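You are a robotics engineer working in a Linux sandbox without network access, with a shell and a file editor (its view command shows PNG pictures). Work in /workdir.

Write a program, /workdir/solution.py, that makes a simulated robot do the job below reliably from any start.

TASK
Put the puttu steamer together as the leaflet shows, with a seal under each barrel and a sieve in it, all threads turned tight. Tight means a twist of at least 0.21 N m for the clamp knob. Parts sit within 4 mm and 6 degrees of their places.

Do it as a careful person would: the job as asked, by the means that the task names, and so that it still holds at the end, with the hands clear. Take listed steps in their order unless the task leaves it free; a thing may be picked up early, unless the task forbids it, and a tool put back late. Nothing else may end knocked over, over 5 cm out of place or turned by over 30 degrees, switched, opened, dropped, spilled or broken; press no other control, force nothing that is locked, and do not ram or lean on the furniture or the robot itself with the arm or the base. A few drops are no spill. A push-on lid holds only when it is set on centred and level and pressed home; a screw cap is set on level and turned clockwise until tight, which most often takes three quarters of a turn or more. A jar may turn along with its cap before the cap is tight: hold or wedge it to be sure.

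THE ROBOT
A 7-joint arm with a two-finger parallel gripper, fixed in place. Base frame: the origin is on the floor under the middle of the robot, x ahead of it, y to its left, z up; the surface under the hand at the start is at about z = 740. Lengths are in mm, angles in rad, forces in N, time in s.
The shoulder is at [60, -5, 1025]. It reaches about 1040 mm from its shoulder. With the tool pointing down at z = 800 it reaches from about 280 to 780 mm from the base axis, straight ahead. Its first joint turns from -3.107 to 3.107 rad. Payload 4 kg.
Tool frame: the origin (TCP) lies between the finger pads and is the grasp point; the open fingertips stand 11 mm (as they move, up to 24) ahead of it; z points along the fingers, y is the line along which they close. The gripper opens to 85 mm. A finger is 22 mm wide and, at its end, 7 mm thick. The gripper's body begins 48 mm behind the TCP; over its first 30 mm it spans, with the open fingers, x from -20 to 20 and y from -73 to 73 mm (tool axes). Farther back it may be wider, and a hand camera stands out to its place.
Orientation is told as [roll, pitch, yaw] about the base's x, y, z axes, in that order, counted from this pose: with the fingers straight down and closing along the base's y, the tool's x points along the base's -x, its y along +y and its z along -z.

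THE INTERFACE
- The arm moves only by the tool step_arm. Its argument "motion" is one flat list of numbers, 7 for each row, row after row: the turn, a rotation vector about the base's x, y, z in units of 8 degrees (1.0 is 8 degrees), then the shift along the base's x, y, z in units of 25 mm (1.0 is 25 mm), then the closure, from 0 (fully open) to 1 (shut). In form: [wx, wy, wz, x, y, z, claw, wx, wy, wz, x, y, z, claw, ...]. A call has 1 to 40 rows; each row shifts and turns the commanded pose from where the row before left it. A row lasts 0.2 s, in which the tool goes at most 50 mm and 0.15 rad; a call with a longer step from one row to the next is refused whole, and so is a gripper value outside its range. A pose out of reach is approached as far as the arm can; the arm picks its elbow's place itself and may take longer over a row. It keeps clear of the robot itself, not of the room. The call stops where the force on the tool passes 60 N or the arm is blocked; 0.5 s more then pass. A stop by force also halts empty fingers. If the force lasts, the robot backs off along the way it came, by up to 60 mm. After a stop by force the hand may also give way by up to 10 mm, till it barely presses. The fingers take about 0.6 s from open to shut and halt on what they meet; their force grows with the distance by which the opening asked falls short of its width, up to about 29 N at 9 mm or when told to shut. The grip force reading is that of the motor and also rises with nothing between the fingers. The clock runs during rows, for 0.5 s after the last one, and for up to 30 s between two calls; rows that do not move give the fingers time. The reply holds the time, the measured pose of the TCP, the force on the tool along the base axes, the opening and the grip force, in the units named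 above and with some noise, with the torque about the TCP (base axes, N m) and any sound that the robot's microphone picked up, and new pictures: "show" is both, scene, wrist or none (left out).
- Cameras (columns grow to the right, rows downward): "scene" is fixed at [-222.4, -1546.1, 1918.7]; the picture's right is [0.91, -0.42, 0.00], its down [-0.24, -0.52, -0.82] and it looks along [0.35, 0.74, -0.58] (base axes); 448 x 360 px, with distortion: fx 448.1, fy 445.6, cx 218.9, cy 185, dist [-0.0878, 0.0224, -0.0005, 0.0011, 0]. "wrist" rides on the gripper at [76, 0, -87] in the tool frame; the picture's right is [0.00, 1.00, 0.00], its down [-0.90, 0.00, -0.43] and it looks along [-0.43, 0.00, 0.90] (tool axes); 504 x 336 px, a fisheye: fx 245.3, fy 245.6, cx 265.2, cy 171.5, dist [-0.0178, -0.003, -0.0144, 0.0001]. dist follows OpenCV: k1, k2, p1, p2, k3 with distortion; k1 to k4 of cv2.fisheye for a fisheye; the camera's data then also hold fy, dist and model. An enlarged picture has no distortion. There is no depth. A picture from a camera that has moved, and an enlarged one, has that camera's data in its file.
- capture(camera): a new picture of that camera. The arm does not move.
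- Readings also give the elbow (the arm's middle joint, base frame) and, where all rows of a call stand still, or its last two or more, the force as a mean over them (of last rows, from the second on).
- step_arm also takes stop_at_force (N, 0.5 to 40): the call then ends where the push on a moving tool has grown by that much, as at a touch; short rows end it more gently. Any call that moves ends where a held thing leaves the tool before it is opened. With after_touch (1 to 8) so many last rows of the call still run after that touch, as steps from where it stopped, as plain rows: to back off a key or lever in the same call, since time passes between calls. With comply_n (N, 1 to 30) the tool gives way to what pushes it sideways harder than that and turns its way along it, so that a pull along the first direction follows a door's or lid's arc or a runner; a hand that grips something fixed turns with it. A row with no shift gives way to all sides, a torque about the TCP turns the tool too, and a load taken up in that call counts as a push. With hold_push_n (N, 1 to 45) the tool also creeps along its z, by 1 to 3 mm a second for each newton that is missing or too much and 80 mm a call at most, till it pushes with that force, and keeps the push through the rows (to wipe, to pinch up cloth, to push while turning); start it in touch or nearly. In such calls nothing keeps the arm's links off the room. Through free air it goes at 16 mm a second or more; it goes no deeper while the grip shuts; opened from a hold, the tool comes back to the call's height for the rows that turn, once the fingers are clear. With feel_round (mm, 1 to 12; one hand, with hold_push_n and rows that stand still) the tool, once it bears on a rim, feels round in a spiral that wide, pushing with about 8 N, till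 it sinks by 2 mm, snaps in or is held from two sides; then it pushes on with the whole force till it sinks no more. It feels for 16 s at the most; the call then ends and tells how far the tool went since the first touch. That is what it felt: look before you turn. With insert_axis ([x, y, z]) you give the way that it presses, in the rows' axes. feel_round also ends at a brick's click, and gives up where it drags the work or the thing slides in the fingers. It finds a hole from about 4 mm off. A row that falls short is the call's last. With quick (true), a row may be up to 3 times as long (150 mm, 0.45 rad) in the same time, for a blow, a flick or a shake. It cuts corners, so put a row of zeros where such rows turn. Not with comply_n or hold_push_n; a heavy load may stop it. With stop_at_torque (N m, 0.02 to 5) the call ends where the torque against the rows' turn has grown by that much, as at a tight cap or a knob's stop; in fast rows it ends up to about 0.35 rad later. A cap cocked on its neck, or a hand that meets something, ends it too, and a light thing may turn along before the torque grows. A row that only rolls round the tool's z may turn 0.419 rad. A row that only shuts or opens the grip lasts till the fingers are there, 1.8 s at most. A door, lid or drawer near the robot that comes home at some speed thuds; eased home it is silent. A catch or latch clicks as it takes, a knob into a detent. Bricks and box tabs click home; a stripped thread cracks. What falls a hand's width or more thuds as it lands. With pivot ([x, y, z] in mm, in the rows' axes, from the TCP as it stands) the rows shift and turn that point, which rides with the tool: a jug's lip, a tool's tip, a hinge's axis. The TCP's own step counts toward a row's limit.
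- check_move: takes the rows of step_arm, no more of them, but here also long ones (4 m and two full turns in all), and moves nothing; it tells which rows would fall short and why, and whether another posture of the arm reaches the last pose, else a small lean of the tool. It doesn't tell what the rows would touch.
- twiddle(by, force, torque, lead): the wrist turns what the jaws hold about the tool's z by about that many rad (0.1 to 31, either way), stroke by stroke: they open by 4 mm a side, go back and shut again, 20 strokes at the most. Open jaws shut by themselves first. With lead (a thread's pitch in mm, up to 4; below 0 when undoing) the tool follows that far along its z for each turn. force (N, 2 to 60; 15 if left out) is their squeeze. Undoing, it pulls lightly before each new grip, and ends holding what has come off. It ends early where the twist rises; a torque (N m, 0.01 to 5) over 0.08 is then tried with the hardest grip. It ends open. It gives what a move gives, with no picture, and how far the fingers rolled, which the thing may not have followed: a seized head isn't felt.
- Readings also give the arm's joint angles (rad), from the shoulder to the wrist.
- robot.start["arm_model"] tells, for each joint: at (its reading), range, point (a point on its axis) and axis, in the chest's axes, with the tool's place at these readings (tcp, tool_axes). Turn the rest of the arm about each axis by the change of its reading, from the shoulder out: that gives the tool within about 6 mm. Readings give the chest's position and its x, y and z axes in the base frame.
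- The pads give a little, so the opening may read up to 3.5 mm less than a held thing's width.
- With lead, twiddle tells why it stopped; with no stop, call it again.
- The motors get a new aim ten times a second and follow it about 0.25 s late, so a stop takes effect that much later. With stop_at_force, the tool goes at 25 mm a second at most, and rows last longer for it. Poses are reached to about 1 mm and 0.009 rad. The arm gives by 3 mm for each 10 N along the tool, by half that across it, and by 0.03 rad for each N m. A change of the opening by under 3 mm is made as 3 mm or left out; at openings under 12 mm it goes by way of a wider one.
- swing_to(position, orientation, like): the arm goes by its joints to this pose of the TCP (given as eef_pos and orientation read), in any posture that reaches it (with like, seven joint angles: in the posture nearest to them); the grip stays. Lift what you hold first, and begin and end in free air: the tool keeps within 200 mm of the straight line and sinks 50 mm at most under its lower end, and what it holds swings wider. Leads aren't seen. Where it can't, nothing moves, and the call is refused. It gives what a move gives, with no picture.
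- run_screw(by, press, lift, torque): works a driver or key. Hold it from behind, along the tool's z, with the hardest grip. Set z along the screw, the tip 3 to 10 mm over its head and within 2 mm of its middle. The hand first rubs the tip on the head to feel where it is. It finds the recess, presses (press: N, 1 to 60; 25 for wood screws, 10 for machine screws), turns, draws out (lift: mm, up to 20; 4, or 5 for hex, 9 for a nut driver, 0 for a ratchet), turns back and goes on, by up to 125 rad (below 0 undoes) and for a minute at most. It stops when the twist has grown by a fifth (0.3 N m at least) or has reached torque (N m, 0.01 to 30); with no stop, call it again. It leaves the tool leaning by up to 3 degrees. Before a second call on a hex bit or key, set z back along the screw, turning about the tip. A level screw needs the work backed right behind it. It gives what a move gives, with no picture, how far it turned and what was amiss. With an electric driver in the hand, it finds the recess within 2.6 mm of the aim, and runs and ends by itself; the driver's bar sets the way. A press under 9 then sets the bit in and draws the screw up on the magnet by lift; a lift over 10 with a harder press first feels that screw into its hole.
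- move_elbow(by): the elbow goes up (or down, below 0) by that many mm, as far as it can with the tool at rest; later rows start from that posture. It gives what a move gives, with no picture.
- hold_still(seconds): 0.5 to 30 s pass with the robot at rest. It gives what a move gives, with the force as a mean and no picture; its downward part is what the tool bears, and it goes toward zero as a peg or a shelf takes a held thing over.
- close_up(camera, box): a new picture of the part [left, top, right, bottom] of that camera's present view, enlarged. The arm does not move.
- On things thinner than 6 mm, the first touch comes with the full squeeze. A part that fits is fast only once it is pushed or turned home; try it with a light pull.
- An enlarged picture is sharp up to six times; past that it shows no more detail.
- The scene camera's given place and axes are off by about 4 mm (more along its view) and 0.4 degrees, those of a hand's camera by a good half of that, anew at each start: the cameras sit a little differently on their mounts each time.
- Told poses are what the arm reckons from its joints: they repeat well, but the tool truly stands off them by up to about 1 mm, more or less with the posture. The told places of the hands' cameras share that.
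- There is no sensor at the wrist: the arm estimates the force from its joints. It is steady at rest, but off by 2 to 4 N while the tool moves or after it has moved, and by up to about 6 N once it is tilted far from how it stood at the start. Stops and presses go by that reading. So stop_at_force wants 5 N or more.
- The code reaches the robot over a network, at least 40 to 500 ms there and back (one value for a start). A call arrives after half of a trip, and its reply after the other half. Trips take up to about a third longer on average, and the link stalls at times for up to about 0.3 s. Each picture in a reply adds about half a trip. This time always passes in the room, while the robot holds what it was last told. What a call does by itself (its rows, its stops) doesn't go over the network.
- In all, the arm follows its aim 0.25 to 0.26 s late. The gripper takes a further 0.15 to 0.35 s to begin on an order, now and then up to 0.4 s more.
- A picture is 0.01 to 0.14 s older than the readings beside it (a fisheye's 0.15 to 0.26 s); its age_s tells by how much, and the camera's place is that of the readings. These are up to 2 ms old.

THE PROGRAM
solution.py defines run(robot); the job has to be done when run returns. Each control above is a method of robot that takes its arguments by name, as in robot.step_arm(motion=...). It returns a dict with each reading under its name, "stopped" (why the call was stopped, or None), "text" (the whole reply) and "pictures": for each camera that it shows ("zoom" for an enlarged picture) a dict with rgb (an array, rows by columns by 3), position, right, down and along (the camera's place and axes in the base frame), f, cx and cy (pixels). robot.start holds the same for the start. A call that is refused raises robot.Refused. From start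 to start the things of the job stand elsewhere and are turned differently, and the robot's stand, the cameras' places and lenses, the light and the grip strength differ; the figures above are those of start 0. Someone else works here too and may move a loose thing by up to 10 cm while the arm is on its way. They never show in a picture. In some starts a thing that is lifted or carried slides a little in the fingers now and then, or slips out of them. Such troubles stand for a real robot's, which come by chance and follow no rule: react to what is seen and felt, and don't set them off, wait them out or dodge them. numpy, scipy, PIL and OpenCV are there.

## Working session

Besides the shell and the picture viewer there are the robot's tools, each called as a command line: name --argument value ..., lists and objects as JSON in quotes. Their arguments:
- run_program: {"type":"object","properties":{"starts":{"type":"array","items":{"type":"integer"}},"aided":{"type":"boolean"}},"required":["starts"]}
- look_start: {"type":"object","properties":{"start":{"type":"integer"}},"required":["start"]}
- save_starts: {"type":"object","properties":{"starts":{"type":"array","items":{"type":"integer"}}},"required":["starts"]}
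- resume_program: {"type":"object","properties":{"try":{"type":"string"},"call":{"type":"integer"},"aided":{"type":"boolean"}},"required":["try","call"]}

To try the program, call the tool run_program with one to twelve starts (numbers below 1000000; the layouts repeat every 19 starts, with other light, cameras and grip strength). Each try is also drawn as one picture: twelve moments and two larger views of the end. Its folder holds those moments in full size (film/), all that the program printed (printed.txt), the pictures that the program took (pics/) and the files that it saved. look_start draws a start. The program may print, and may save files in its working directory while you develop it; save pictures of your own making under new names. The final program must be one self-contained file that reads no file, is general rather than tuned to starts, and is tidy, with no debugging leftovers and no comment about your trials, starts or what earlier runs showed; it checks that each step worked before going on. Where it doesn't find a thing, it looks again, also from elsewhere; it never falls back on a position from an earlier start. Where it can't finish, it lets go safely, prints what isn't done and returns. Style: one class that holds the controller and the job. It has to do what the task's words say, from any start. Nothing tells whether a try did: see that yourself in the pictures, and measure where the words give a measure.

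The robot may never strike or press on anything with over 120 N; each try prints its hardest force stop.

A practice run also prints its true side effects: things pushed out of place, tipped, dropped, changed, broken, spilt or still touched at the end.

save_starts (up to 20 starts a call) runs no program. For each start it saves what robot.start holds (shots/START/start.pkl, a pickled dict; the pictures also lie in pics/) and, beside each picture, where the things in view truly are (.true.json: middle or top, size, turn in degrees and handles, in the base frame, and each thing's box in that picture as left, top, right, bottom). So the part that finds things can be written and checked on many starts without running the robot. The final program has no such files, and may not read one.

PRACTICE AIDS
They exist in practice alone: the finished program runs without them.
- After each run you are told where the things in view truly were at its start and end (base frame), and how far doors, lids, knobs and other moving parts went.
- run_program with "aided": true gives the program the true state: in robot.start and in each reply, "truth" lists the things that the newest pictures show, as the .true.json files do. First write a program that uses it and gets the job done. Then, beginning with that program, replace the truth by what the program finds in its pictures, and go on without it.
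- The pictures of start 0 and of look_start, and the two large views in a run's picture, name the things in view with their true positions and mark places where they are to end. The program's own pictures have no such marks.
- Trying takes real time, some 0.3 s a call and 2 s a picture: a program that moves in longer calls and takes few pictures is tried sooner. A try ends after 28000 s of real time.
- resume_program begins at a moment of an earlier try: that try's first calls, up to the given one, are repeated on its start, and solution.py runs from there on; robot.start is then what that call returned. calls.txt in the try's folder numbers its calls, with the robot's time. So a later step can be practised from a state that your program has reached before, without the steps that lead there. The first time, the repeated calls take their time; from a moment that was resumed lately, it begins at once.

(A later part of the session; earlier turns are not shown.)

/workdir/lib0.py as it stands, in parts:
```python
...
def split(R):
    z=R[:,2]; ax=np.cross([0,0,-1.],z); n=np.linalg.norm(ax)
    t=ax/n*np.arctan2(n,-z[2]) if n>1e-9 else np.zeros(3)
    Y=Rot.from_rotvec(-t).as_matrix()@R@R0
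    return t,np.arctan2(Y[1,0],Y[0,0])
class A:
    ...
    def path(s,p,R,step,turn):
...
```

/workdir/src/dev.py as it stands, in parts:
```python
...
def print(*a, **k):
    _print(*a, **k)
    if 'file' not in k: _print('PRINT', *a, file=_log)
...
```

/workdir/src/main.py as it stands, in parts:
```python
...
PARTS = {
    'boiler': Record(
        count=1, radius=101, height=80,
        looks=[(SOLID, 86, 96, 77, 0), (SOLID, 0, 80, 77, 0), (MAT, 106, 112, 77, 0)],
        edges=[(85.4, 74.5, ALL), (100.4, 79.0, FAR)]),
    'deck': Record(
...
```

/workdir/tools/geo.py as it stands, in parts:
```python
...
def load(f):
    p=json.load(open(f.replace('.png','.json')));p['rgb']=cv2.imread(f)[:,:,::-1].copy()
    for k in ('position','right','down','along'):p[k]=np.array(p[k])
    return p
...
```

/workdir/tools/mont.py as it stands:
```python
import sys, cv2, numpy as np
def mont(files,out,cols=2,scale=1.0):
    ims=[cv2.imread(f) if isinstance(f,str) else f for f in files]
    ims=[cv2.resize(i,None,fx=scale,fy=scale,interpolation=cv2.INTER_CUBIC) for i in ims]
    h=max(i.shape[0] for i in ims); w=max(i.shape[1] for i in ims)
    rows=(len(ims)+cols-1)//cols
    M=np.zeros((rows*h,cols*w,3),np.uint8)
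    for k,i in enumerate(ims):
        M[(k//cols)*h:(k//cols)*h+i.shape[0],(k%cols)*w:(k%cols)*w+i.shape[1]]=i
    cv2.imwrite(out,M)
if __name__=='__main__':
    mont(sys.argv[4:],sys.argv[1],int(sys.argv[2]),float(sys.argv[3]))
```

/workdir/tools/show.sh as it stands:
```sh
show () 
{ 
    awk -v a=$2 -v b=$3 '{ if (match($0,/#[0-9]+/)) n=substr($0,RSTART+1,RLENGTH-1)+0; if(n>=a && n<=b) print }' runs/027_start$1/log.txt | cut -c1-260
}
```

View /workdir/v/a.png

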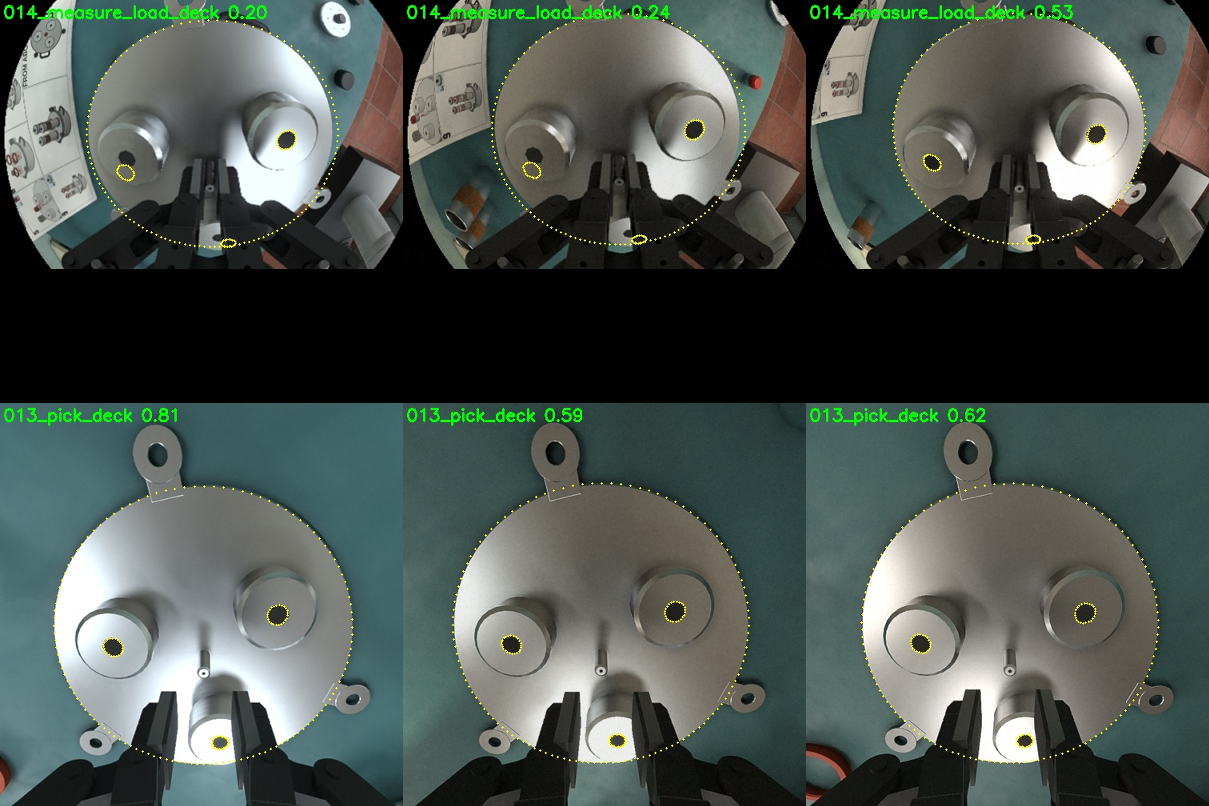

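```bash
cd /workdir; cat > tools/t_load.py <<'E'
import sys,pickle,glob,numpy as np
sys.path[:0]=['/workdir/src']
import main
np.set_printoptions(precision=1,suppress=True,linewidth=200)
N = {'nozzle seal':'seal','boiler gasket':'gasket','barrel sieve':'sieve','clamp knob':'knob','puttu barrel':'barrel','nozzle deck':'deck','vent weight':'weight','barrel lid':'lid'}
rows={}
for f in sorted(glob.glob('runs/027_start*/fits/*measure_load*.pkl')):
    d=pickle.load(open(f,'rb')); k=d['kind']
    if k=='deck': continue
    c=[t for t in d['truth'] if N.get(t['name'])==k]; h=main.PARTS[k].height/2
    if not c: continue
    t=min(c,key=lambda t:np.linalg.norm(t['centre']-d['pose'][:3]-[0,0,h]))
    R=d['hand'][1]; fw=R[:,0]*[1,1,0]; fw/=np.linalg.norm(fw); B=np.array([fw,np.cross([0,0,1],fw),[0,0,1]])
    tr=t['centre']-np.array([0,0,h])
    rows.setdefault(k,[]).append((f.split('start')[1].replace('/fits/',':')[:6],B@(tr-d['pose'][:3]),B@(d['res'][:3]-tr),d['share'],t['tilt'],np.degrees(np.arccos(-R[2,2]))))
for k,r in rows.items():
    a=np.array([x[1] for x in r]); b=np.array([x[2] for x in r])
    print(k,len(r),'truth-prior mean',a.mean(0),'sd',a.std(0),'fit-truth',b.mean(0),b.std(0),'share',np.percentile([x[3] for x in r],[0,50])*100)
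    for x in r:
        if np.abs(x[1]).max()>2 or np.abs(x[2][:2]).max()>2 or x[4]>1: print('   ',x[0],x[1],x[2],f'{x[3]:.2f} tilt {x[4]} lean {x[5]:.0f}')
E
python3 tools/t_load.py
```

```text
gasket 11 truth-prior mean [-0.3 -0.3 -0. ] sd [5.2 0.5 0.4] fit-truth [0.4 1.5 0. ] [0.6 0.5 0.4] share [40.6 61. ]
    0:011_ [-6.5 -0.3 -0.4] [0.4 1.3 0.4] 0.41 tilt 0 lean 0
    1:011_ [-3.6  0.1 -0. ] [0.7 1.6 0. ] 0.42 tilt 0 lean 0
    11:011 [ 5.7 -0.9  0.5] [ 0.3  1.5 -0.5] 0.65 tilt 0 lean 0
    12:011 [-2.8 -1.1 -0.4] [1.9 1.2 0.4] 0.68 tilt 0 lean 0
    13:011 [-5.2 -0.7  0.2] [ 0.5  2.4 -0.2] 0.61 tilt 0 lean 0
    3:011_ [-8.3  0.3  0.1] [-0.1  1.2 -0.1] 0.53 tilt 0 lean 0
    6:013_ [ 9.1 -0.5 -0.2] [0.5 2.6 0.2] 0.55 tilt 0 lean 17
    8:011_ [ 3.1 -0.2 -0.3] [-0.3  1.3  0.3] 0.62 tilt 0 lean 0
    9:011_ [ 3.6 -0.1  0.7] [ 0.8  1.  -0.7] 0.65 tilt 0 lean 0
knob 32 truth-prior mean [-17.6 -76.2 -71.6] sd [103.2 137.1  65.2] fit-truth [18.  76.1 71.6] [103.1 137.2  65.2] share [42.  81.4]
    0:018_ [ 261.6   93.2 -149.7] [-261.3  -93.5  149.7] 0.79 tilt 0 lean 0
    0:022_ [   6.1  158.2 -151.1] [  -6.  -158.6  151.1] 0.81 tilt 0 lean 0
    0:026_ [ 0.2  0.1 -2.4] [1.8 0.4 2.4] 0.42 tilt 0 lean 0
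    1:022_ [-189.7  -48.9  -61.1] [190.5  48.9  61.1] 0.82 tilt 0 lean 0
    1:026_ [-192.2   42.   -60.6] [192.3 -42.5  60.6] 0.81 tilt 0 lean 0
    11:018 [ -17.9 -263.6 -149.5] [ 17.5 263.7 149.5] 0.72 tilt 0 lean 23
    11:026 [-126.3 -148.6  -61.1] [127.1 149.   61.1] 0.82 tilt 0 lean 0
    12:018 [ -60.7 -185.  -150.5] [ 61.6 184.9 150.5] 0.81 tilt 0 lean 0
    12:026 [-128.2 -148.7  -60.7] [128.2 148.4  60.7] 0.88 tilt 0 lean 0
    13:020 [  34.9 -365.7 -149.7] [-34.1 365.9 149.7] 0.83 tilt 0 lean 0
    13:024 [  -6.2 -354.3 -150.5] [  7.4 354.9 150.5] 0.84 tilt 0 lean 0
    3:018_ [  38.8 -356.8 -149.9] [-38.9 356.5 149.9] 0.86 tilt 0 lean 0
    3:022_ [  57.3 -316.6 -149.8] [-57.3 315.6 149.8] 0.89 tilt 0 lean 0
    5:023_ [ 243.6   63.9 -150.1] [-243.   -64.1  150.1] 0.79 tilt 0 lean 0
    5:027_ [   4.1  110.9 -150.9] [  -3.6 -111.3  150.9] 0.86 tilt 0 lean 0
    6:020_ [ 133.1 -169.4 -149.7] [-132.3  169.3  149.7] 0.81 tilt 0 lean 0
    6:028_ [-133.  -144.   -61.1] [132.2 143.3  61.1] 0.78 tilt 0 lean 0
    7:026_ [-134.7 -143.9  -61.6] [135.5 144.1  61.6] 0.85 tilt 0 lean 0
    8:022_ [-189.5  -50.6  -60.9] [189.6  50.6  60.9] 0.81 tilt 0 lean 0
    9:028_ [ -37.1  -64.3 -149.9] [ 37.7  63.6 149.9] 0.63 tilt 0 lean 6
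    9:032_ [-0.7  0.3  0.4] [ 0.1 -0.8 -0.4] 0.72 tilt 2 lean 0
    9:036_ [-129.1 -148.   -61.5] [128.5 147.5  61.5] 0.82 tilt 0 lean 0
weight 10 truth-prior mean [-0.4  0.3 -0. ] sd [0.8 0.3 0.2] fit-truth [ 0.7 -0.4  0. ] [0.7 0.4 0.2] share [78.4 83.1]
seal 29 truth-prior mean [-0.1  0.2 -0.3] sd [0.9 0.6 1.1] fit-truth [0.7 0.1 0.3] [0.9 0.9 1.1] share [32.3 73.6]
    0:047_ [ 0.9 -1.  -2.4] [ 2.7 -2.2  2.4] 0.39 tilt 6 lean 0
    13:049 [-0.5  0.6 -2.8] [3.4 2.4 2.8] 0.37 tilt 6 lean 0
    6:057_ [-0.5  0.1 -0.4] [1.3 0.3 0.4] 0.77 tilt 180 lean 0
    9:057_ [ 0.1 -1.3 -4.8] [2.9 0.  4.8] 0.32 tilt 9 lean 0
barrel 26 truth-prior mean [-0.8  0.1  0.2] sd [0.8 0.8 0.6] fit-truth [ 1.6 -0.  -0.2] [0.9 0.8 0.6] share [45.  65.5]
    1:056_ [-1.2  0.1 -0.2] [ 2.9 -0.6  0.2] 0.61 tilt 0 lean 0
    1:060_ [-1.2 -0.1  0.6] [ 2.3 -0.2 -0.6] 0.68 tilt 0 lean 0
    13:058 [-1.7  0.4 -0.1] [2.6 0.2 0.1] 0.64 tilt 0 lean 1
    13:060 [-3.7 -1.9  2.6] [-0.   1.6 -2.6] 0.52 tilt 1 lean 1
    13:068 [-0.8 -0.2  0.2] [ 2.1  1.2 -0.2] 0.60 tilt 0 lean 0
    6:060_ [-0.1 -0.4  0.3] [ 2.3  0.2 -0.3] 0.61 tilt 0 lean 0
    9:066_ [-1.4  0.7 -0.5] [ 4.3 -1.   0.5] 0.56 tilt 0 lean 0
    9:074_ [-0.4  1.2  0.5] [ 2.7 -1.7 -0.5] 0.62 tilt 0 lean 0
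sieve 19 truth-prior mean [0.  0.1 0.1] sd [0.7 0.5 0.3] fit-truth [ 0.2 -0.1 -0.1] [0.6 0.6 0.3] share [39.1 60.9]
    9:078_ [-1.9  0.4 -0.3] [ 2.1 -0.8  0.3] 0.56 tilt 0 lean 0
lid 16 truth-prior mean [0.1 0.1 0. ] sd [0.6 0.4 0.3] fit-truth [ 0.2 -0.1 -0. ] [0.6 0.5 0.3] share [46.3 71.7]
    7:087_ [ 0.3 -0.7  0.2] [ 0.   0.3 -0.2] 0.46 tilt 3 lean 12
```

```bash
cd /workdir; . tools/show.sh; echo == 0; show 0 190 198; echo == 13; show 13 553 570; echo == 7; show 7 523 541; echo == 9; show 9 596 612
```

```text
== 0
  #190 t476.3 rows1  p[613.7, -99.3, 768.2] F[1.3, -0.9, 0.7] T0.15 w29.1 j7 -0.276 e1276 ['mean force: [1.17, -0.8, 0.83]']
  #191 t478.2 rows5  p[614.0, -99.5, 779.3] F[0.5, -0.6, 0.5] T0.13 w29.1 j7 -0.284 e1281 ['mean force: [0.38, -0.65, 0.62]']
PLAN_PLACING #191 t478.2 [3.92 0.  ]
  #192 t482.3 rows16  p[506.1, -21.2, 918.6] F[0.0, -0.4, 0.7] T-0.01 w29.1 j7 0.398 e1381 ['mean force: [-0.14, -0.37, 0.88]']
FIT 025_sight_seat_stud #193 share 0.54 at [505.34 -20.61 740.  ] d [-0.9   0.26  0.  ] [0. 0. 0.] 
FIT 026_measure_load_knob #194 share 0.42 at [507.06 -19.5  890.4 ] d [1.1  1.72 0.  ] [0. 0. 0.] err [1.06 1.5  2.4 ]
  #195 t484.9 rows3  p[504.8, -21.9, 918.5] F[0.1, -0.6, 1.0] T0.02 w29.1 j7 0.398 e1382 ['mean force: [-0.05, -0.59, 1.0]']
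HELD #195 knob [-1.76  0.81  2.3 ] tilt 0
  #196 t486.8 rows5  p[503.8, -22.1, 878.6] F[-0.1, -1.4, 2.0] T-0.06 w29.1 j7 0.354 e1371 ['mean force: [-0.03, -1.35, 1.65]']
HELD #196 knob [-1.68  0.54  2.4 ] tilt 0
  #197 t489.6 rows11 {'stop_at_force': 7} p[505.0, -21.0, 866.8] F[1.6, 1.2, 2.9] T-0.02 w29.1 j7 0.346 e1366 ['stopped in row 10: the force on the tool changed by as much as was asked; the commanded pose now lies on the r']
HELD #197 knob [-1.94  0.5   2.6 ] tilt 0
INSERT #197 t489.6 ('knob', np.float64(98.6), array([0.81, 1.3 ]))
  #198 t490.9 rows1  p[504.5, -22.2, 866.7] F[0.2, -1.9, 1.6] T0.01 w42.0 j7 0.34 e1366 ['mean force: [0.61, -0.79, 2.06]']
== 13
  #553 t962.6 rows15  p[268.9, 20.4, 811.7] F[0.8, 1.0, 0.0] T0.07 w18.9 j7 -0.705 e1414 ['mean force: [0.96, 1.15, 0.11]']
FIT 047_pick_seal #554 share 0.86 at [244.57   6.21 740.  ] d [-1.68 -0.04  0.  ] [0. 0. 0.] err [0.57 0.21 0.5 ]
  #555 t964.6 rows3  p[267.3, 21.2, 786.7] F[-0.5, 0.5, 1.7] T0.08 w18.9 j7 -0.759 e1402 ['mean force: [-0.18, 0.69, 1.25]']
  #556 t966.7 rows5 {'stop_at_force': 9} p[267.3, 20.1, 768.0] F[-0.5, 0.3, 2.4] T0.06 w18.9 j7 -1.703 e1388 
  #557 t968.3 rows1  p[267.9, 20.9, 768.1] F[-0.4, -0.2, 1.9] T0.0 w8.4 j7 -1.703 e1388 ['mean force: [-0.46, -0.31, 2.02]']
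  #558 t970.0 rows5  p[267.3, 20.6, 779.9] F[-1.1, -0.2, -1.9] T-0.15 w8.4 j7 -1.674 e1397 ['mean force: [-1.01, -0.1, -1.74]']
HELD #558 seal [-0.9  -0.44  2.72] tilt 0
PLAN_PLACING #558 t970.0 [3.92 0.  ]
  #559 t974.5 rows19  p[380.2, -153.1, 918.6] F[-1.5, 1.6, 0.2] T-0.11 w8.4 j7 0.599 e1425 ['mean force: [-1.43, 1.62, 0.18]']
HELD #559 seal [-0.52 -0.61  2.78] tilt 6
FIT 048_sight_seat_nozzle #560 share 0.81 at [ 421.74 -164.3   740.  ] d [-0.9  -0.64  0.  ] [0. 0. 0.] 
FIT 049_measure_load_seal #561 share 0.37 at [ 390.33 -172.58  890.27] d [1.62 3.8  0.  ] [0. 0. 0.] err [2.33 3.42 2.77]
  #562 t976.7 rows4  p[411.4, -144.2, 918.8] F[-2.3, 1.0, -0.2] T-0.06 w8.4 j7 0.524 e1418 ['mean force: [-1.87, 0.62, -0.13]']
HELD #562 seal [-2.56  2.59  2.96] tilt 6
  #563 t978.1 rows4  p[411.5, -145.0, 888.9] F[0.0, 0.2, 0.7] T0.1 w8.4 j7 0.494 e1410 ['mean force: [-0.16, 0.3, 0.51]']
HELD #563 seal [-2.72  2.74  2.06] tilt 6
  #564 t980.4 rows8 {'stop_at_force': 7} p[411.5, -144.5, 879.8] F[-0.6, 0.4, 1.7] T0.07 w8.4 j7 0.485 e1407 ['stopped in row 7: the force on the tool changed by as much as was asked; the commanded pose now lies on the ro']
HELD #564 seal [-2.94  3.2  -0.04] tilt 3
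INSERT #564 t980.4 ('seal', np.float64(111.5), array([-0.08,  0.34]))
  #565 t981.6 rows1  p[411.8, -145.0, 879.9] F[-0.6, 0.2, 1.0] T0.02 w16.4 j7 0.478 e1407 ['mean force: [-0.41, 0.35, 1.08]']
  #566 t982.9 rows3  p[411.7, -144.4, 893.7] F[-0.5, -0.2, -1.7] T-0.13 w16.4 j7 0.496 e1411 ['mean force: [-0.48, -0.16, -1.59]']
  #567 t984.8 rows3  p[411.7, -144.4, 893.6] F[-0.4, -0.3, -1.9] T-0.13 w48.4 j7 0.496 e1411 ['mean force: [-0.52, -0.22, -1.77]']
  #568 t986.1 rows3  p[421.4, -164.6, 893.2] F[-0.9, 1.5, 0.2] T0.09 w48.4 j7 0.504 e1406 ['mean force: [-0.69, 1.33, -0.23]']
  #569 t988.8 rows15 {'stop_at_force': 14} p[421.4, -162.0, 875.6] F[-3.6, 6.6, 9.8] T0.0 w45.0 j7 0.471 e1402 ['stopped in row 10: the force on the tool changed by as much as was asked; the commanded pose now lies on the r']
SEAL 17.960000000000036
PRINT the seal does not sit right
INSTALL #569 t988.8 ('seal',)
PLAN_GRASP #569 t988.8 ('seal', 297, array([3.14, 0.  ]), -1)
  #570 t994.2 rows23  p[229.8, 242.9, 809.8] F[-0.1, 0.1, 0.1] T0.06 w19.2 j7 -0.656 e1397 ['mean force: [-0.05, 0.36, -0.12]']
== 7
  #523 t941.3 rows5 {'stop_at_force': 9} p[242.0, 298.4, 766.8] F[-0.9, 1.4, 1.4] T0.27 w19.3 j7 -0.73 e1349 
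  #524 t942.6 rows1  p[241.9, 298.4, 766.8] F[-0.9, 1.5, 1.4] T0.27 w7.2 j7 -0.73 e1349 ['mean force: [-0.92, 1.47, 1.36]']
  #525 t944.3 rows5  p[241.9, 298.3, 778.9] F[-1.4, 0.6, -0.9] T0.13 w7.2 j7 -0.698 e1356 ['mean force: [-1.36, 0.72, -0.74]']
PLAN_PLACING #525 t944.3 [3.14 0.  ]
  #526 t950.0 rows25  p[478.8, -134.1, 916.5] F[-0.4, 2.2, -0.2] T0.26 w7.2 j7 -0.284 e1397 ['mean force: [-0.26, 2.1, -0.11]']
FIT 049_sight_seat_nozzle #527 share 0.25 at [ 498.49 -175.8   740.  ] d [-4.63 -5.86  0.  ] [0. 0. 0.] 
FIT 050_measure_load_seal #528 share 0.69 at [ 470.46 -155.71  889.65] d [0.98 1.42 0.  ] [0. 0. 0.] err [0.46 0.29 0.15]
  #529 t952.3 rows4  p[507.5, -154.3, 916.9] F[-3.1, 2.3, 0.7] T0.16 w7.2 j7 -0.258 e1384 ['mean force: [-2.62, 2.08, 0.55]']
  #530 t953.8 rows4  p[506.2, -154.2, 887.4] F[-1.7, 2.8, 0.7] T0.27 w7.2 j7 -0.291 e1375 ['mean force: [-1.36, 2.5, 0.81]']
  #531 t956.0 rows8 {'stop_at_force': 7} p[507.3, -154.6, 878.4] F[-1.4, 1.4, -0.3] T0.26 w7.2 j7 -0.297 e1371 ['stopped in row 8: the force on the tool changed by as much as was asked; the commanded pose now lies on the ro']
INSERT #531 t956.0 ('seal', np.float64(111.6), array([ 0.45, -0.46]))
  #532 t957.4 rows1  p[507.2, -154.6, 878.4] F[-1.8, 1.4, -1.5] T0.24 w16.0 j7 -0.297 e1371 ['mean force: [-1.64, 1.41, -1.14]']
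  #533 t958.7 rows3  p[507.1, -154.4, 892.2] F[0.1, 0.4, -0.5] T0.19 w16.0 j7 -0.284 e1376 ['mean force: [-0.36, 0.62, -0.13]']
  #534 t960.0 rows3  p[507.2, -154.5, 893.4] F[-0.3, 2.3, -0.7] T0.19 w48.1 j7 -0.284 e1376 ['mean force: [-0.28, 2.35, -0.68]']
  #535 t961.2 rows3  p[498.9, -175.7, 893.1] F[0.8, 2.0, 0.0] T0.15 w48.1 j7 -0.276 e1377 ['mean force: [0.24, 1.55, 0.25]']
  #536 t963.5 rows15 {'stop_at_force': 14} p[498.8, -176.8, 882.2] F[-2.5, 3.9, 3.5] T0.11 w48.1 j7 -0.295 e1374 ['stopped in row 8: the force on the tool changed by as much as was asked; the commanded pose now lies on the ro']
SEAL 24.56000000000006
PRINT the seal does not sit right
INSTALL #536 t963.5 ('seal',)
PLAN_GRASP #536 t963.5 ('seal', 552, array([3.14, 0.  ]), -1)
  #537 t969.7 rows27  p[418.2, 420.7, 810.8] F[-0.3, 2.2, -0.6] T0.15 w19.3 j7 -0.469 e1285 ['mean force: [-0.43, 2.02, -0.16]']
FIT 051_pick_seal #538 share 0.84 at [436.8  402.94 740.  ] d [ 0.55 -0.81  0.  ] [0. 0. 0.] err [-0.2  -0.06  0.5 ]
  #539 t971.4 rows3  p[419.1, 419.8, 785.0] F[0.1, 2.2, 0.5] T0.25 w19.3 j7 -0.482 e1273 ['mean force: [-0.17, 2.27, 0.63]']
  #540 t973.1 rows5 {'stop_at_force': 9} p[419.2, 420.1, 766.7] F[-0.5, 0.9, 1.6] T0.38 w19.3 j7 -0.49 e1264 
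  #541 t974.4 rows1  p[419.2, 420.1, 766.9] F[-0.5, 1.0, 1.7] T0.37 w8.5 j7 -0.49 e1264 ['mean force: [-0.54, 0.95, 1.59]']
== 9
  #596 t1155.8 rows18  p[289.1, 67.6, 810.9] F[0.2, -0.1, 1.7] T0.03 w18.8 j7 0.969 e1420 ['mean force: [0.72, -0.27, 0.68]']
FIT 055_pick_seal #597 share 0.86 at [267.6  79.1 740. ] d [1.35 0.35 0.  ] [0. 0. 0.] err [0.6 0.1 0.5]
  #598 t1157.8 rows3  p[290.2, 68.9, 785.5] F[1.0, -0.2, 1.5] T0.02 w18.8 j7 0.981 e1404 ['mean force: [0.91, -0.17, 1.19]']
  #599 t1159.6 rows5 {'stop_at_force': 9} p[290.5, 69.1, 767.3] F[0.1, -1.1, 1.7] T0.1 w18.8 j7 0.984 e1390 
  #600 t1161.0 rows1  p[290.8, 69.0, 767.3] F[0.1, -1.1, 1.7] T0.07 w7.6 j7 0.981 e1390 ['mean force: [0.1, -1.15, 1.78]']
  #601 t1162.8 rows5  p[290.5, 68.8, 779.5] F[-1.8, 0.2, 0.8] T0.11 w7.6 j7 0.976 e1400 ['mean force: [-1.71, 0.22, 0.83]']
PLAN_PLACING #601 t1162.8 [3.14 0.  ]
  #602 t1167.8 rows21  p[377.3, -177.5, 917.6] F[0.2, 0.3, 0.8] T-0.1 w7.9 j7 0.342 e1422 ['mean force: [0.21, 0.14, 0.86]']
HELD #602 seal [0.06 1.32 4.8 ] tilt 9
FIT 056_sight_seat_nozzle #603 share 0.75 at [ 419.16 -171.02  740.  ] d [-0.81 -0.42  0.  ] [0. 0. 0.] 
FIT 057_measure_load_seal #604 share 0.32 at [ 389.59 -157.2   890.3 ] d [ 2.08 -2.41  0.  ] [0. 0. 0.] err [ 2.59 -1.2   4.8 ]
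  #605 t1170.5 rows4  p[407.1, -191.4, 917.6] F[-2.5, 0.0, 0.5] T-0.06 w7.9 j7 0.354 e1412 ['mean force: [-1.93, 0.03, 0.39]']
HELD #605 seal [-2.63  0.08  4.85] tilt 9
  #606 t1172.2 rows4  p[407.3, -191.3, 888.5] F[-0.6, 0.4, -0.3] T-0.09 w7.9 j7 0.391 e1403 ['mean force: [-0.62, 0.51, -0.46]']
HELD #606 seal [-2.77  0.2   4.71] tilt 9
  #607 t1174.6 rows9 {'stop_at_force': 7} p[407.2, -191.0, 878.2] F[-0.4, 1.1, 2.9] T-0.04 w7.6 j7 0.405 e1400 ['stopped in row 8: the force on the tool changed by as much as was asked; the commanded pose now lies on the ro']
HELD #607 seal [-2.08 -0.85  1.45] tilt 3
INSERT #607 t1174.6 ('seal', np.float64(110.9), array([0.36, 0.37]))
  #608 t1176.0 rows1  p[407.2, -191.0, 878.2] F[-0.9, 1.1, 1.9] T-0.04 w15.6 j7 0.403 e1400 ['mean force: [-0.82, 1.06, 2.3]']
  #609 t1177.4 rows3  p[407.1, -191.1, 892.4] F[-0.3, 1.4, 1.2] T-0.05 w15.6 j7 0.384 e1405 ['mean force: [-0.44, 1.32, 1.4]']
  #610 t1178.8 rows3  p[406.8, -191.1, 893.3] F[0.0, 1.0, 0.7] T-0.05 w47.5 j7 0.382 e1405 ['mean force: [-0.04, 1.02, 0.76]']
  #611 t1180.3 rows3  p[419.4, -170.8, 893.8] F[-0.3, -1.0, 0.8] T-0.03 w47.5 j7 0.363 e1406 ['mean force: [0.07, -0.73, 0.83]']
  #612 t1183.0 rows15 {'stop_at_force': 14} p[419.0, -171.7, 878.2] F[-1.1, -0.3, 4.3] T-0.11 w48.0 j7 0.367 e1401 ['stopped in row 9: the force on the tool changed by as much as was asked; the commanded pose now lies on the ro']
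SEAL 20.56000000000006
PRINT the seal does not sit right
INSTALL #612 t1183.0 ('seal',)
PLAN_GRASP #612 t1183.0 ('seal', 471, array([3.14, 0.  ]), -1)
```

```bash
cd /workdir; . tools/show.sh; echo == 14; show 14 1 20 | cut -c1-330 | head -12; echo == 8; grep DETECT runs/027_start8/log.txt | cut -c1-600 | sed -n '1,3p'; python3 - <<'E'
import json
for k in (8,):
    t=json.load(open(f'/workdir/shots/{k}/pics/000_scene.true.json'))
    print(t if not isinstance(t,(list,dict)) else [ (x['name'],x['centre']) for x in (t if isinstance(t,list) else t.get('things',[])) if 'knob' in x['name'] or 'boiler' in x['name']])
E
grep -h "FIT" runs/027_start6/log.txt | tail -4;  grep -h "FIT" runs/027_start13/log.txt | tail -3; grep -h "sits_lid" runs/027_start{1,3}/log.txt;  grep -h "sits_barrel" runs/027_start{7,13}/log.txt
```

```text
== 14
  #1 t5.7 rows25  p[396.0, 18.6, 1113.0] F[-1.0, -0.7, 0.8] T-0.02 w85.2 j7 0.719 e1396 ['mean force: [-0.91, -0.7, 0.8]']
  #3 t7.4 rows3  p[395.7, -6.3, 1112.9] F[-0.8, -0.4, 1.0] T0.07 w85.2 j7 0.693 e1400 ['mean force: [-0.6, -0.24, 0.48]']
  #5 t10.7 rows8  p[338.8, 177.9, 1115.6] F[0.2, 0.0, -0.5] T-0.04 w85.2 j7 1.133 e1309 ['mean force: [-0.46, 0.57, -0.1]']
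  #7 t13.5 rows8  p[548.5, 345.4, 1108.7] F[0.3, -0.5, 0.3] T-0.01 w85.2 j7 0.749 e1278 ['mean force: [0.68, 0.01, 0.62]']
  #9 t16.8 rows11  p[677.6, 27.6, 1108.6] F[0.1, -1.1, 1.0] T0.16 w85.2 j7 0.7 e1276 ['mean force: [-0.05, -2.24, 0.98]']
  #11 t20.1 rows11  p[597.4, -305.2, 1109.3] F[0.3, -0.5, -1.4] T0.0 w85.2 j7 0.698 e1282 ['mean force: [-0.48, -1.56, -0.71]']
  #13 t21.5 rows10  p[590.5, -315.4, 1110.0] F[-0.1, -1.9, 0.2] T0.05 w85.2 j7 0.675 e1299 ['out of reach, approached as far as the arm can: row 1 (row 1: joint 1 at its end (1 is at the shoulder); short']
Traceback (most recent call last):
  File "solution.py", line 1153, in run
    j.run()
    ~~~~~^^
  File "solution.py", line 1037, in run
== 8
DETECT #16 t22.0 (['knob'], array([451.25, -21.25, 740.  ,   0.  ,   0.  ,   3.15]), [('dec', 506, 244, 0.86), ('gas', 509, -284, 0.84), ('sea', 306, 204, 0.89), ('sea', 266, 111, 0.88), ('sea', 336, 519, 0.79), ('bar', 331, 381, 0.6), ('bar', 519, 539, 0.5), ('bar', 521, 421, 0.35), ('lid', 381, -459, 0.84), ('lid', 489, -566, 0.79), ('lid', 281, -539, 0.5), ('sie', 601, -521, 0.89), ('sie', 524, -441, 0.87), ('sie', 759, -406, 0.6), ('kno', 266, -154, 0.92), ('kno', 309, -321, 0.92), ('wei', 241, 186, 0.97)])
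DETECT #28 t41.9 (['knob'], array([448.75, -21.25, 740.  ,   0.  ,   0.  ,   3.17]), [('dec', 506, 244, 0.87), ('gas', 509, -284, 0.89), ('sea', 306, 204, 0.89), ('sea', 266, 111, 0.89), ('sea', 336, 519, 0.75), ('bar', 331, 381, 0.6), ('bar', 516, 539, 0.47), ('bar', 206, -36, 0.47), ('lid', 381, -459, 0.91), ('lid', 489, -566, 0.84), ('lid', 281, -539, 0.7), ('sie', 524, -441, 0.91), ('sie', 601, -521, 0.91), ('sie', 759, -404, 0.67), ('kno', 309, -321, 0.97), ('kno', 266, -154, 0.93), ('wei', 241, 186, 0.83)])
DETECT #42 t75.7 (['knob'], array([451.25, -21.25, 740.  ,   0.  ,   0.  ,   3.15]), [('dec', 506, 246, 0.87), ('gas', 509, -284, 0.87), ('sea', 306, 204, 0.86), ('sea', 269, 114, 0.82), ('sea', 336, 521, 0.73), ('bar', 331, 384, 0.62), ('bar', 519, 539, 0.55), ('bar', 209, -36, 0.48), ('lid', 381, -461, 0.9), ('lid', 489, -569, 0.84), ('lid', 281, -541, 0.71), ('sie', 601, -524, 0.9), ('sie', 524, -444, 0.89), ('sie', 761, -406, 0.67), ('kno', 311, -321, 0.97), ('kno', 266, -154, 0.93), ('wei', 244, 186, 0.82)])
[('boiler gasket', [508.0, -284.0, 744.0]), ('clamp knob', [265.0, -154.0, 751.0])]
FIT 064_measure_load_barrel #622 share 0.92 at [ 289.16 -433.81  985.29] d [ 0.3  -1.03  0.  ] [0. 0. 0.] err [ 0.16 -1.81 -0.21]
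FIT 065_sits_barrel #629 share 0.92 at [ 310.37 -472.4   837.13] d [0.77 0.13 0.53] [0. 0. 0.] err [ 0.37 -1.4   0.63]
FIT 066_pick_barrel #631 share 0.08 at [920.34 -84.77 740.  ] d [9.09 8.98 0.  ] [0. 0. 0.] 
FIT 067_locate_deck_deck #649 share 0.22 at [ 284.76 -425.45  824.  ] d [-1.49  0.8   0.  ] [0.   0.   3.44] err [ -4.72 -11.05   0.  ]
FIT 081_locate_deck_deck #760 share 0.50 at [ 450.14 -123.97  824.  ] d [ 1.39 -0.22  0.  ] [0.   0.   6.48] err [-0.44  1.02  0.  ]
FIT 082_locate_deck_deck #790 share 0.51 at [ 450.08 -123.91  824.  ] d [ 1.33 -0.16  0.  ] [0.   0.   6.52] err [-0.51  1.09  0.  ]
FIT 083_locate_deck_deck #820 share 0.15 at [ 448.78 -112.3   824.  ] d [ 0.03 11.45  0.  ] [0.  0.  6.5] err [5.37 0.98 0.  ]
FIT 081_sits_lid #673 share 0.57 at [ 527.42 -165.67  965.71] d [ 3.43 -0.91  6.01] [0. 0. 0.] err [ 3.42 -0.67  6.21]
FIT 082_sits_lid #676 share 0.56 at [ 524.27 -164.59  965.66] d [0.27 0.16 5.96] [0. 0. 0.] err [0.27 0.41 6.16]
FIT 086_sits_lid #692 share 0.51 at [ 608.96 -120.75  964.48] d [2.09 0.16 4.78] [0. 0. 0.] err [0.96 0.25 4.98]
FIT 090_sits_lid #708 share 0.50 at [529.27 -71.37 966.35] d [ 1.97 -0.3   6.65] [0. 0. 0.] err [ 2.27 -1.37  6.85]
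FIT 091_sits_lid #711 share 0.77 at [528.4  -70.92 970.05] d [ 1.1   0.15 10.35] [0. 0. 0.] err [ 1.4  -0.92 10.55]
FIT 081_sits_lid #704 share 0.57 at [ 321.83 -419.07  965.63] d [ 2.12 -3.37  5.93] [0. 0. 0.] err [ 0.83 -3.07  6.13]
FIT 082_sits_lid #707 share 0.79 at [ 320.44 -416.83  969.61] d [ 0.74 -1.13  9.91] [0. 0. 0.] err [-0.56 -0.83 10.11]
FIT 086_sits_lid #723 share 0.77 at [ 409.95 -442.16  960.54] d [ 0.98 -0.42  0.84] [0. 0. 0.] err [-0.05 -0.16  1.04]
FIT 090_sits_lid #739 share 0.57 at [ 388.55 -355.44  966.41] d [ 2.12 -3.35  6.71] [0. 0. 0.] err [ 0.55 -2.44  6.91]
FIT 091_sits_lid #742 share 0.64 at [ 386.82 -353.29  965.47] d [ 0.39 -1.2   5.77] [0. 0. 0.] err [-1.18 -0.29  5.97]
FIT 057_sits_barrel #569 share 0.87 at [ 415.57 -221.17  837.02] d [-4.38 -1.73  0.42] [0. 0. 0.] err [ 0.57 -0.17  0.52]
FIT 058_sits_barrel #572 share 0.86 at [ 415.13 -220.83  838.  ] d [-4.83 -1.39  1.4 ] [0. 0. 0.] err [0.13 0.17 1.5 ]
FIT 062_sits_barrel #588 share 0.99 at [ 498.31 -178.5   836.82] d [ 0.74 -2.13  0.22] [0. 0. 0.] err [0.31 0.5  0.32]
FIT 066_sits_barrel #604 share 0.95 at [ 419.15 -127.77  837.05] d [-0.06 -2.12  0.45] [0. 0. 0.] err [ 0.15 -0.77  0.55]
FIT 061_sits_barrel #626 share 0.89 at [ 424.78 -172.13  837.15] d [ 0.67 -0.47  0.55] [0. 0. 0.] err [ 0.78 -0.13  0.65]
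FIT 065_sits_barrel #642 share 0.78 at [ 503.91 -122.65  836.88] d [ 0.03 -0.19  0.28] [0. 0. 0.] err [0.91 0.35 0.38]
FIT 069_sits_barrel #658 share 0.89 at [422.31 -77.81 837.02] d [-3.9  -1.09  0.42] [0. 0. 0.] err [1.31 0.19 0.52]
FIT 070_sits_barrel #661 share 0.92 at [421.86 -77.82 837.77] d [-4.35 -1.11  1.17] [0. 0. 0.] err [0.86 0.18 1.27]
```

```bash
cd /workdir; python3 - <<'E'
import pickle,sys
sys.path[:0]=['tools']
from mont import mont
S=pickle.load(open('runs/027_start8/survey28.pkl','rb'))
mont([S[i]['rgb'][:,:,::-1].copy() for i in (1,4,5,10,11,12)],'v/a.png',3,0.9)
E
python3 tools/mont.py v/b.png 4 0.7 runs/027_start6/fits/06[67]*.jpg runs/027_start13/fits/08[23]*.jpg runs/027_start7/fits/049*.jpg runs/027_start1/fits/091*.jpg runs/027_start13/fits/067*.jpg runs/027_start7/fits/055*.jpg; grep -h "sight_seat_nozzle" runs/027_start*/log.txt | awk '{print $5}' | sort -n | head -12 | tr '\n' ' '
```

```text
0.21 0.24 0.25 0.25 0.26 0.28 0.45 0.64 0.67 0.68 0.68 0.70 
```

View /workdir/v/a.png

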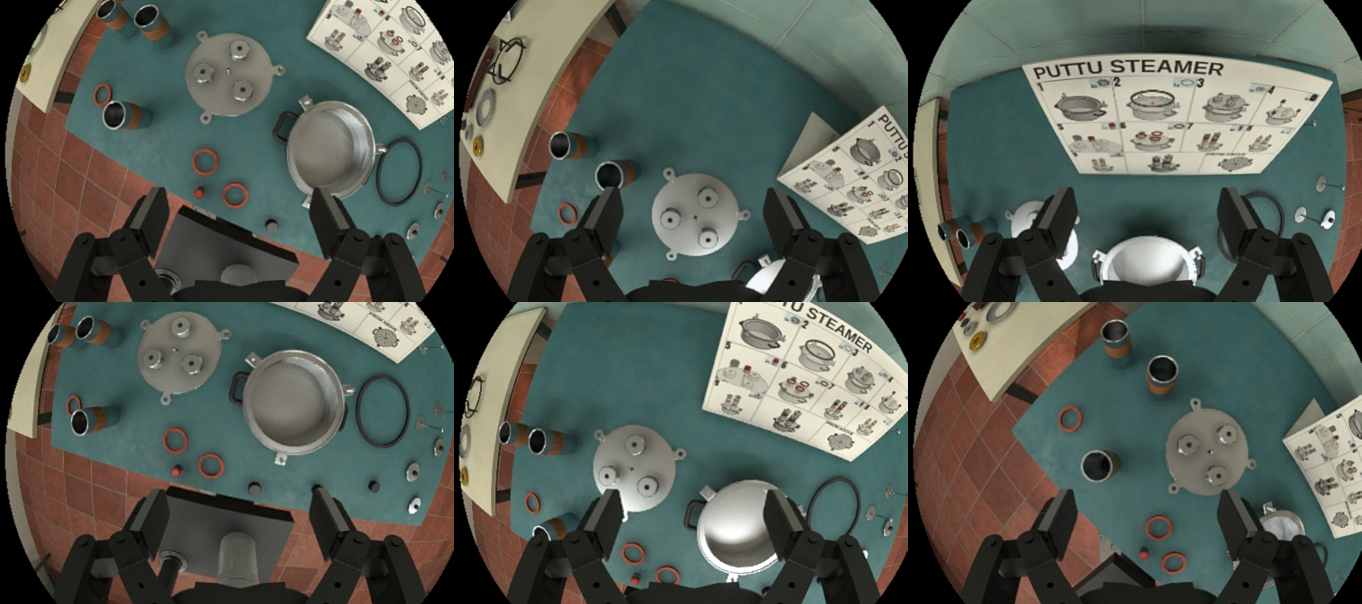

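View /workdir/v/b.png

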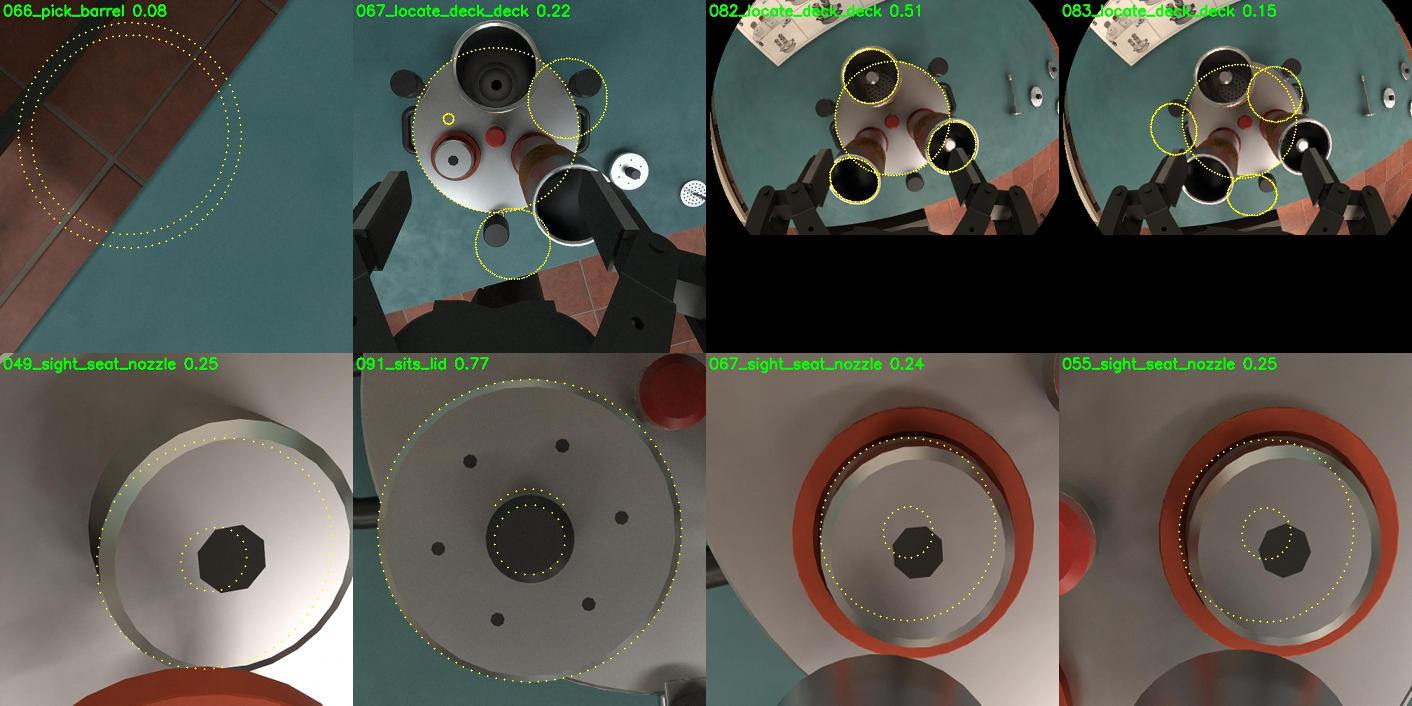

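```bash
cd /workdir; python3 - <<'E'
import pickle,numpy as np
for k in range(19):
    s=pickle.load(open(f'shots/{k}/start.pkl','rb'))
    print(k,s['eef_pos'],s['orientation'],s['joint angles'],s['elbow'])
print([ (j['range']) for j in s['arm_model']['joints']] if 'joints' in s['arm_model'] else s['arm_model'])
E
tail -5 runs/027_start14/calls.txt | cut -c1-300; ls runs/027_start14
```

```text
0 [437.6, -179.8, 1098.5] [0.0, 0.0, 0.002] [-0.077, 0.262, 0.504, 1.41, -0.126, 1.503, -2.566] [170.9, -15.0, 1430.1]
1 [447.3, -121.7, 1079.9] [0.0, 0.0, -0.002] [0.073, 0.234, 0.496, 1.503, -0.112, 1.433, -2.716] [160.8, 0.8, 1432.9]
2 [400.6, -330.7, 1015.2] [0.0, -0.002, 0.002] [-0.74, 0.419, 0.051, 1.424, -0.023, 1.299, -2.347] [182.9, -120.0, 1409.1]
3 [265.1, -446.3, 1015.4] [0.0, 0.0, -0.002] [-0.93, 0.464, 0.34, 1.37, -0.155, 1.332, -1.869] [168.9, -155.9, 1400.0]
4 [441.1, 129.6, 1036.1] [0.0, 0.0, 0.0] [-0.414, 0.429, -1.08, 1.587, 0.384, 1.358, 2.429] [211.9, -76.0, 1409.8]
5 [493.4, 17.5, 1049.3] [0.0, 0.0, -0.002] [-0.646, 0.52, -1.117, 1.456, 0.468, 1.454, 2.667] [218.0, -130.0, 1393.0]
6 [447.7, -308.2, 1037.7] [0.0, 0.0, 0.0] [-0.44, 0.466, 0.387, 1.302, -0.173, 1.407, -2.323] [230.9, -87.0, 1400.2]
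7 [431.8, 157.7, 1022.0] [0.0, 0.0, -0.002] [-0.093, 0.323, -0.661, 1.625, 0.208, 1.265, 2.532] [188.9, -19.1, 1424.9]
8 [387.9, 246.5, 1109.6] [0.0, 0.0, 0.0] [0.557, 0.236, -0.112, 1.386, 0.026, 1.522, 2.475] [145.0, 47.0, 1434.0]
9 [454.7, 79.9, 1074.9] [0.0, -0.002, -0.002] [-0.553, 0.408, -1.114, 1.489, 0.367, 1.47, 2.576] [192.8, -91.9, 1413.0]
10 [525.2, 139.4, 1083.5] [-0.001, 0.0, 0.0] [-0.129, 0.52, -0.763, 1.182, 0.353, 1.567, 2.576] [263.2, -34.0, 1392.1]
11 [487.1, -226.2, 1036.7] [0.0, 0.0, 0.0] [-0.058, 0.478, 0.703, 1.358, -0.305, 1.415, -2.388] [256.0, -18.1, 1397.1]
12 [530.0, 15.9, 1042.4] [-0.002, -0.001, 0.002] [-0.593, 0.646, -1.175, 1.347, 0.592, 1.52, 2.616] [261.1, -147.1, 1364.1]
13 [474.7, -264.9, 1024.1] [-0.001, -0.002, 0.0] [-0.225, 0.483, 0.565, 1.353, -0.257, 1.375, -2.354] [252.0, -50.9, 1396.0]
14 [459.7, 20.7, 1068.9] [-0.002, 0.0, -0.002] [-0.798, 0.717, -1.635, 1.508, 0.719, 1.662, 2.36] [240.9, -203.0, 1345.9]
15 [299.2, -339.8, 1063.6] [0.0, 0.0, 0.0] [-0.946, 0.255, 0.019, 1.503, -0.003, 1.382, -2.178] [117.9, -89.0, 1431.9]
16 [487.2, 88.9, 1029.2] [0.0, 0.0, 0.0] [-0.487, 0.555, -1.138, 1.497, 0.508, 1.412, 2.468] [248.0, -109.9, 1385.0]
17 [422.5, 181.1, 1035.4] [0.0, 0.0, 0.0] [-0.021, 0.314, -0.649, 1.588, 0.194, 1.306, 2.485] [185.9, -9.0, 1425.9]
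18 [332.8, -267.3, 1024.3] [0.0, 0.0, 0.0] [-0.75, 0.202, 0.035, 1.703, -0.007, 1.236, -2.354] [119.2, -62.0, 1437.0]
{'at': [-0.74997, 0.20333, 0.03526, 1.70257, -0.0075, 1.23639, -2.3541], 'range': [[-3.05433, 3.05433], [-2.19911, 2.19911], [-3.05433, 3.05433], [0.03491, 2.53073], [-3.05433, 3.05433], [-2.04204, 2.04204], [-3.05433, 3.05433]], 'point': [[60.0, 0.0, -128.4], [56.3, -3.9, 0.0], [83.1, -37.5, 206.0], [118.7, -62.0, 412.1], [262.1, -196.9, 343.5], [332.9, -267.6, 308.7], [332.9, -267.4, 141.2]], 'axis': [[0.0, 0.0, 1.0], [0.6816, 0.7317, 0.0], [-0.1477, 0.1376, -0.9794], [0.7064, 0.7077, -0.0071], [-0.6668, 0.6688, 0.3288], [0.7082, 0.706, 0.0], [0.0005, -0.0005, 1.0]], 'slides': [False, False, False, False, False, False, False], 'tcp': [332.9, -267.3, -0.9], 'tool_axes': [[-1.0, -0.0005, 0.0005], [-0.0005, 1.0, 0.0005], [-0.0005, 0.0005, -1.0]]}
10 17.1 s capture
11 20.1 s step_arm
12 20.4 s capture
13 21.5 s step_arm
14 21.8 s capture
calls.txt
film
film.png
fits
log.txt
pics
printed.txt
solution.py
```

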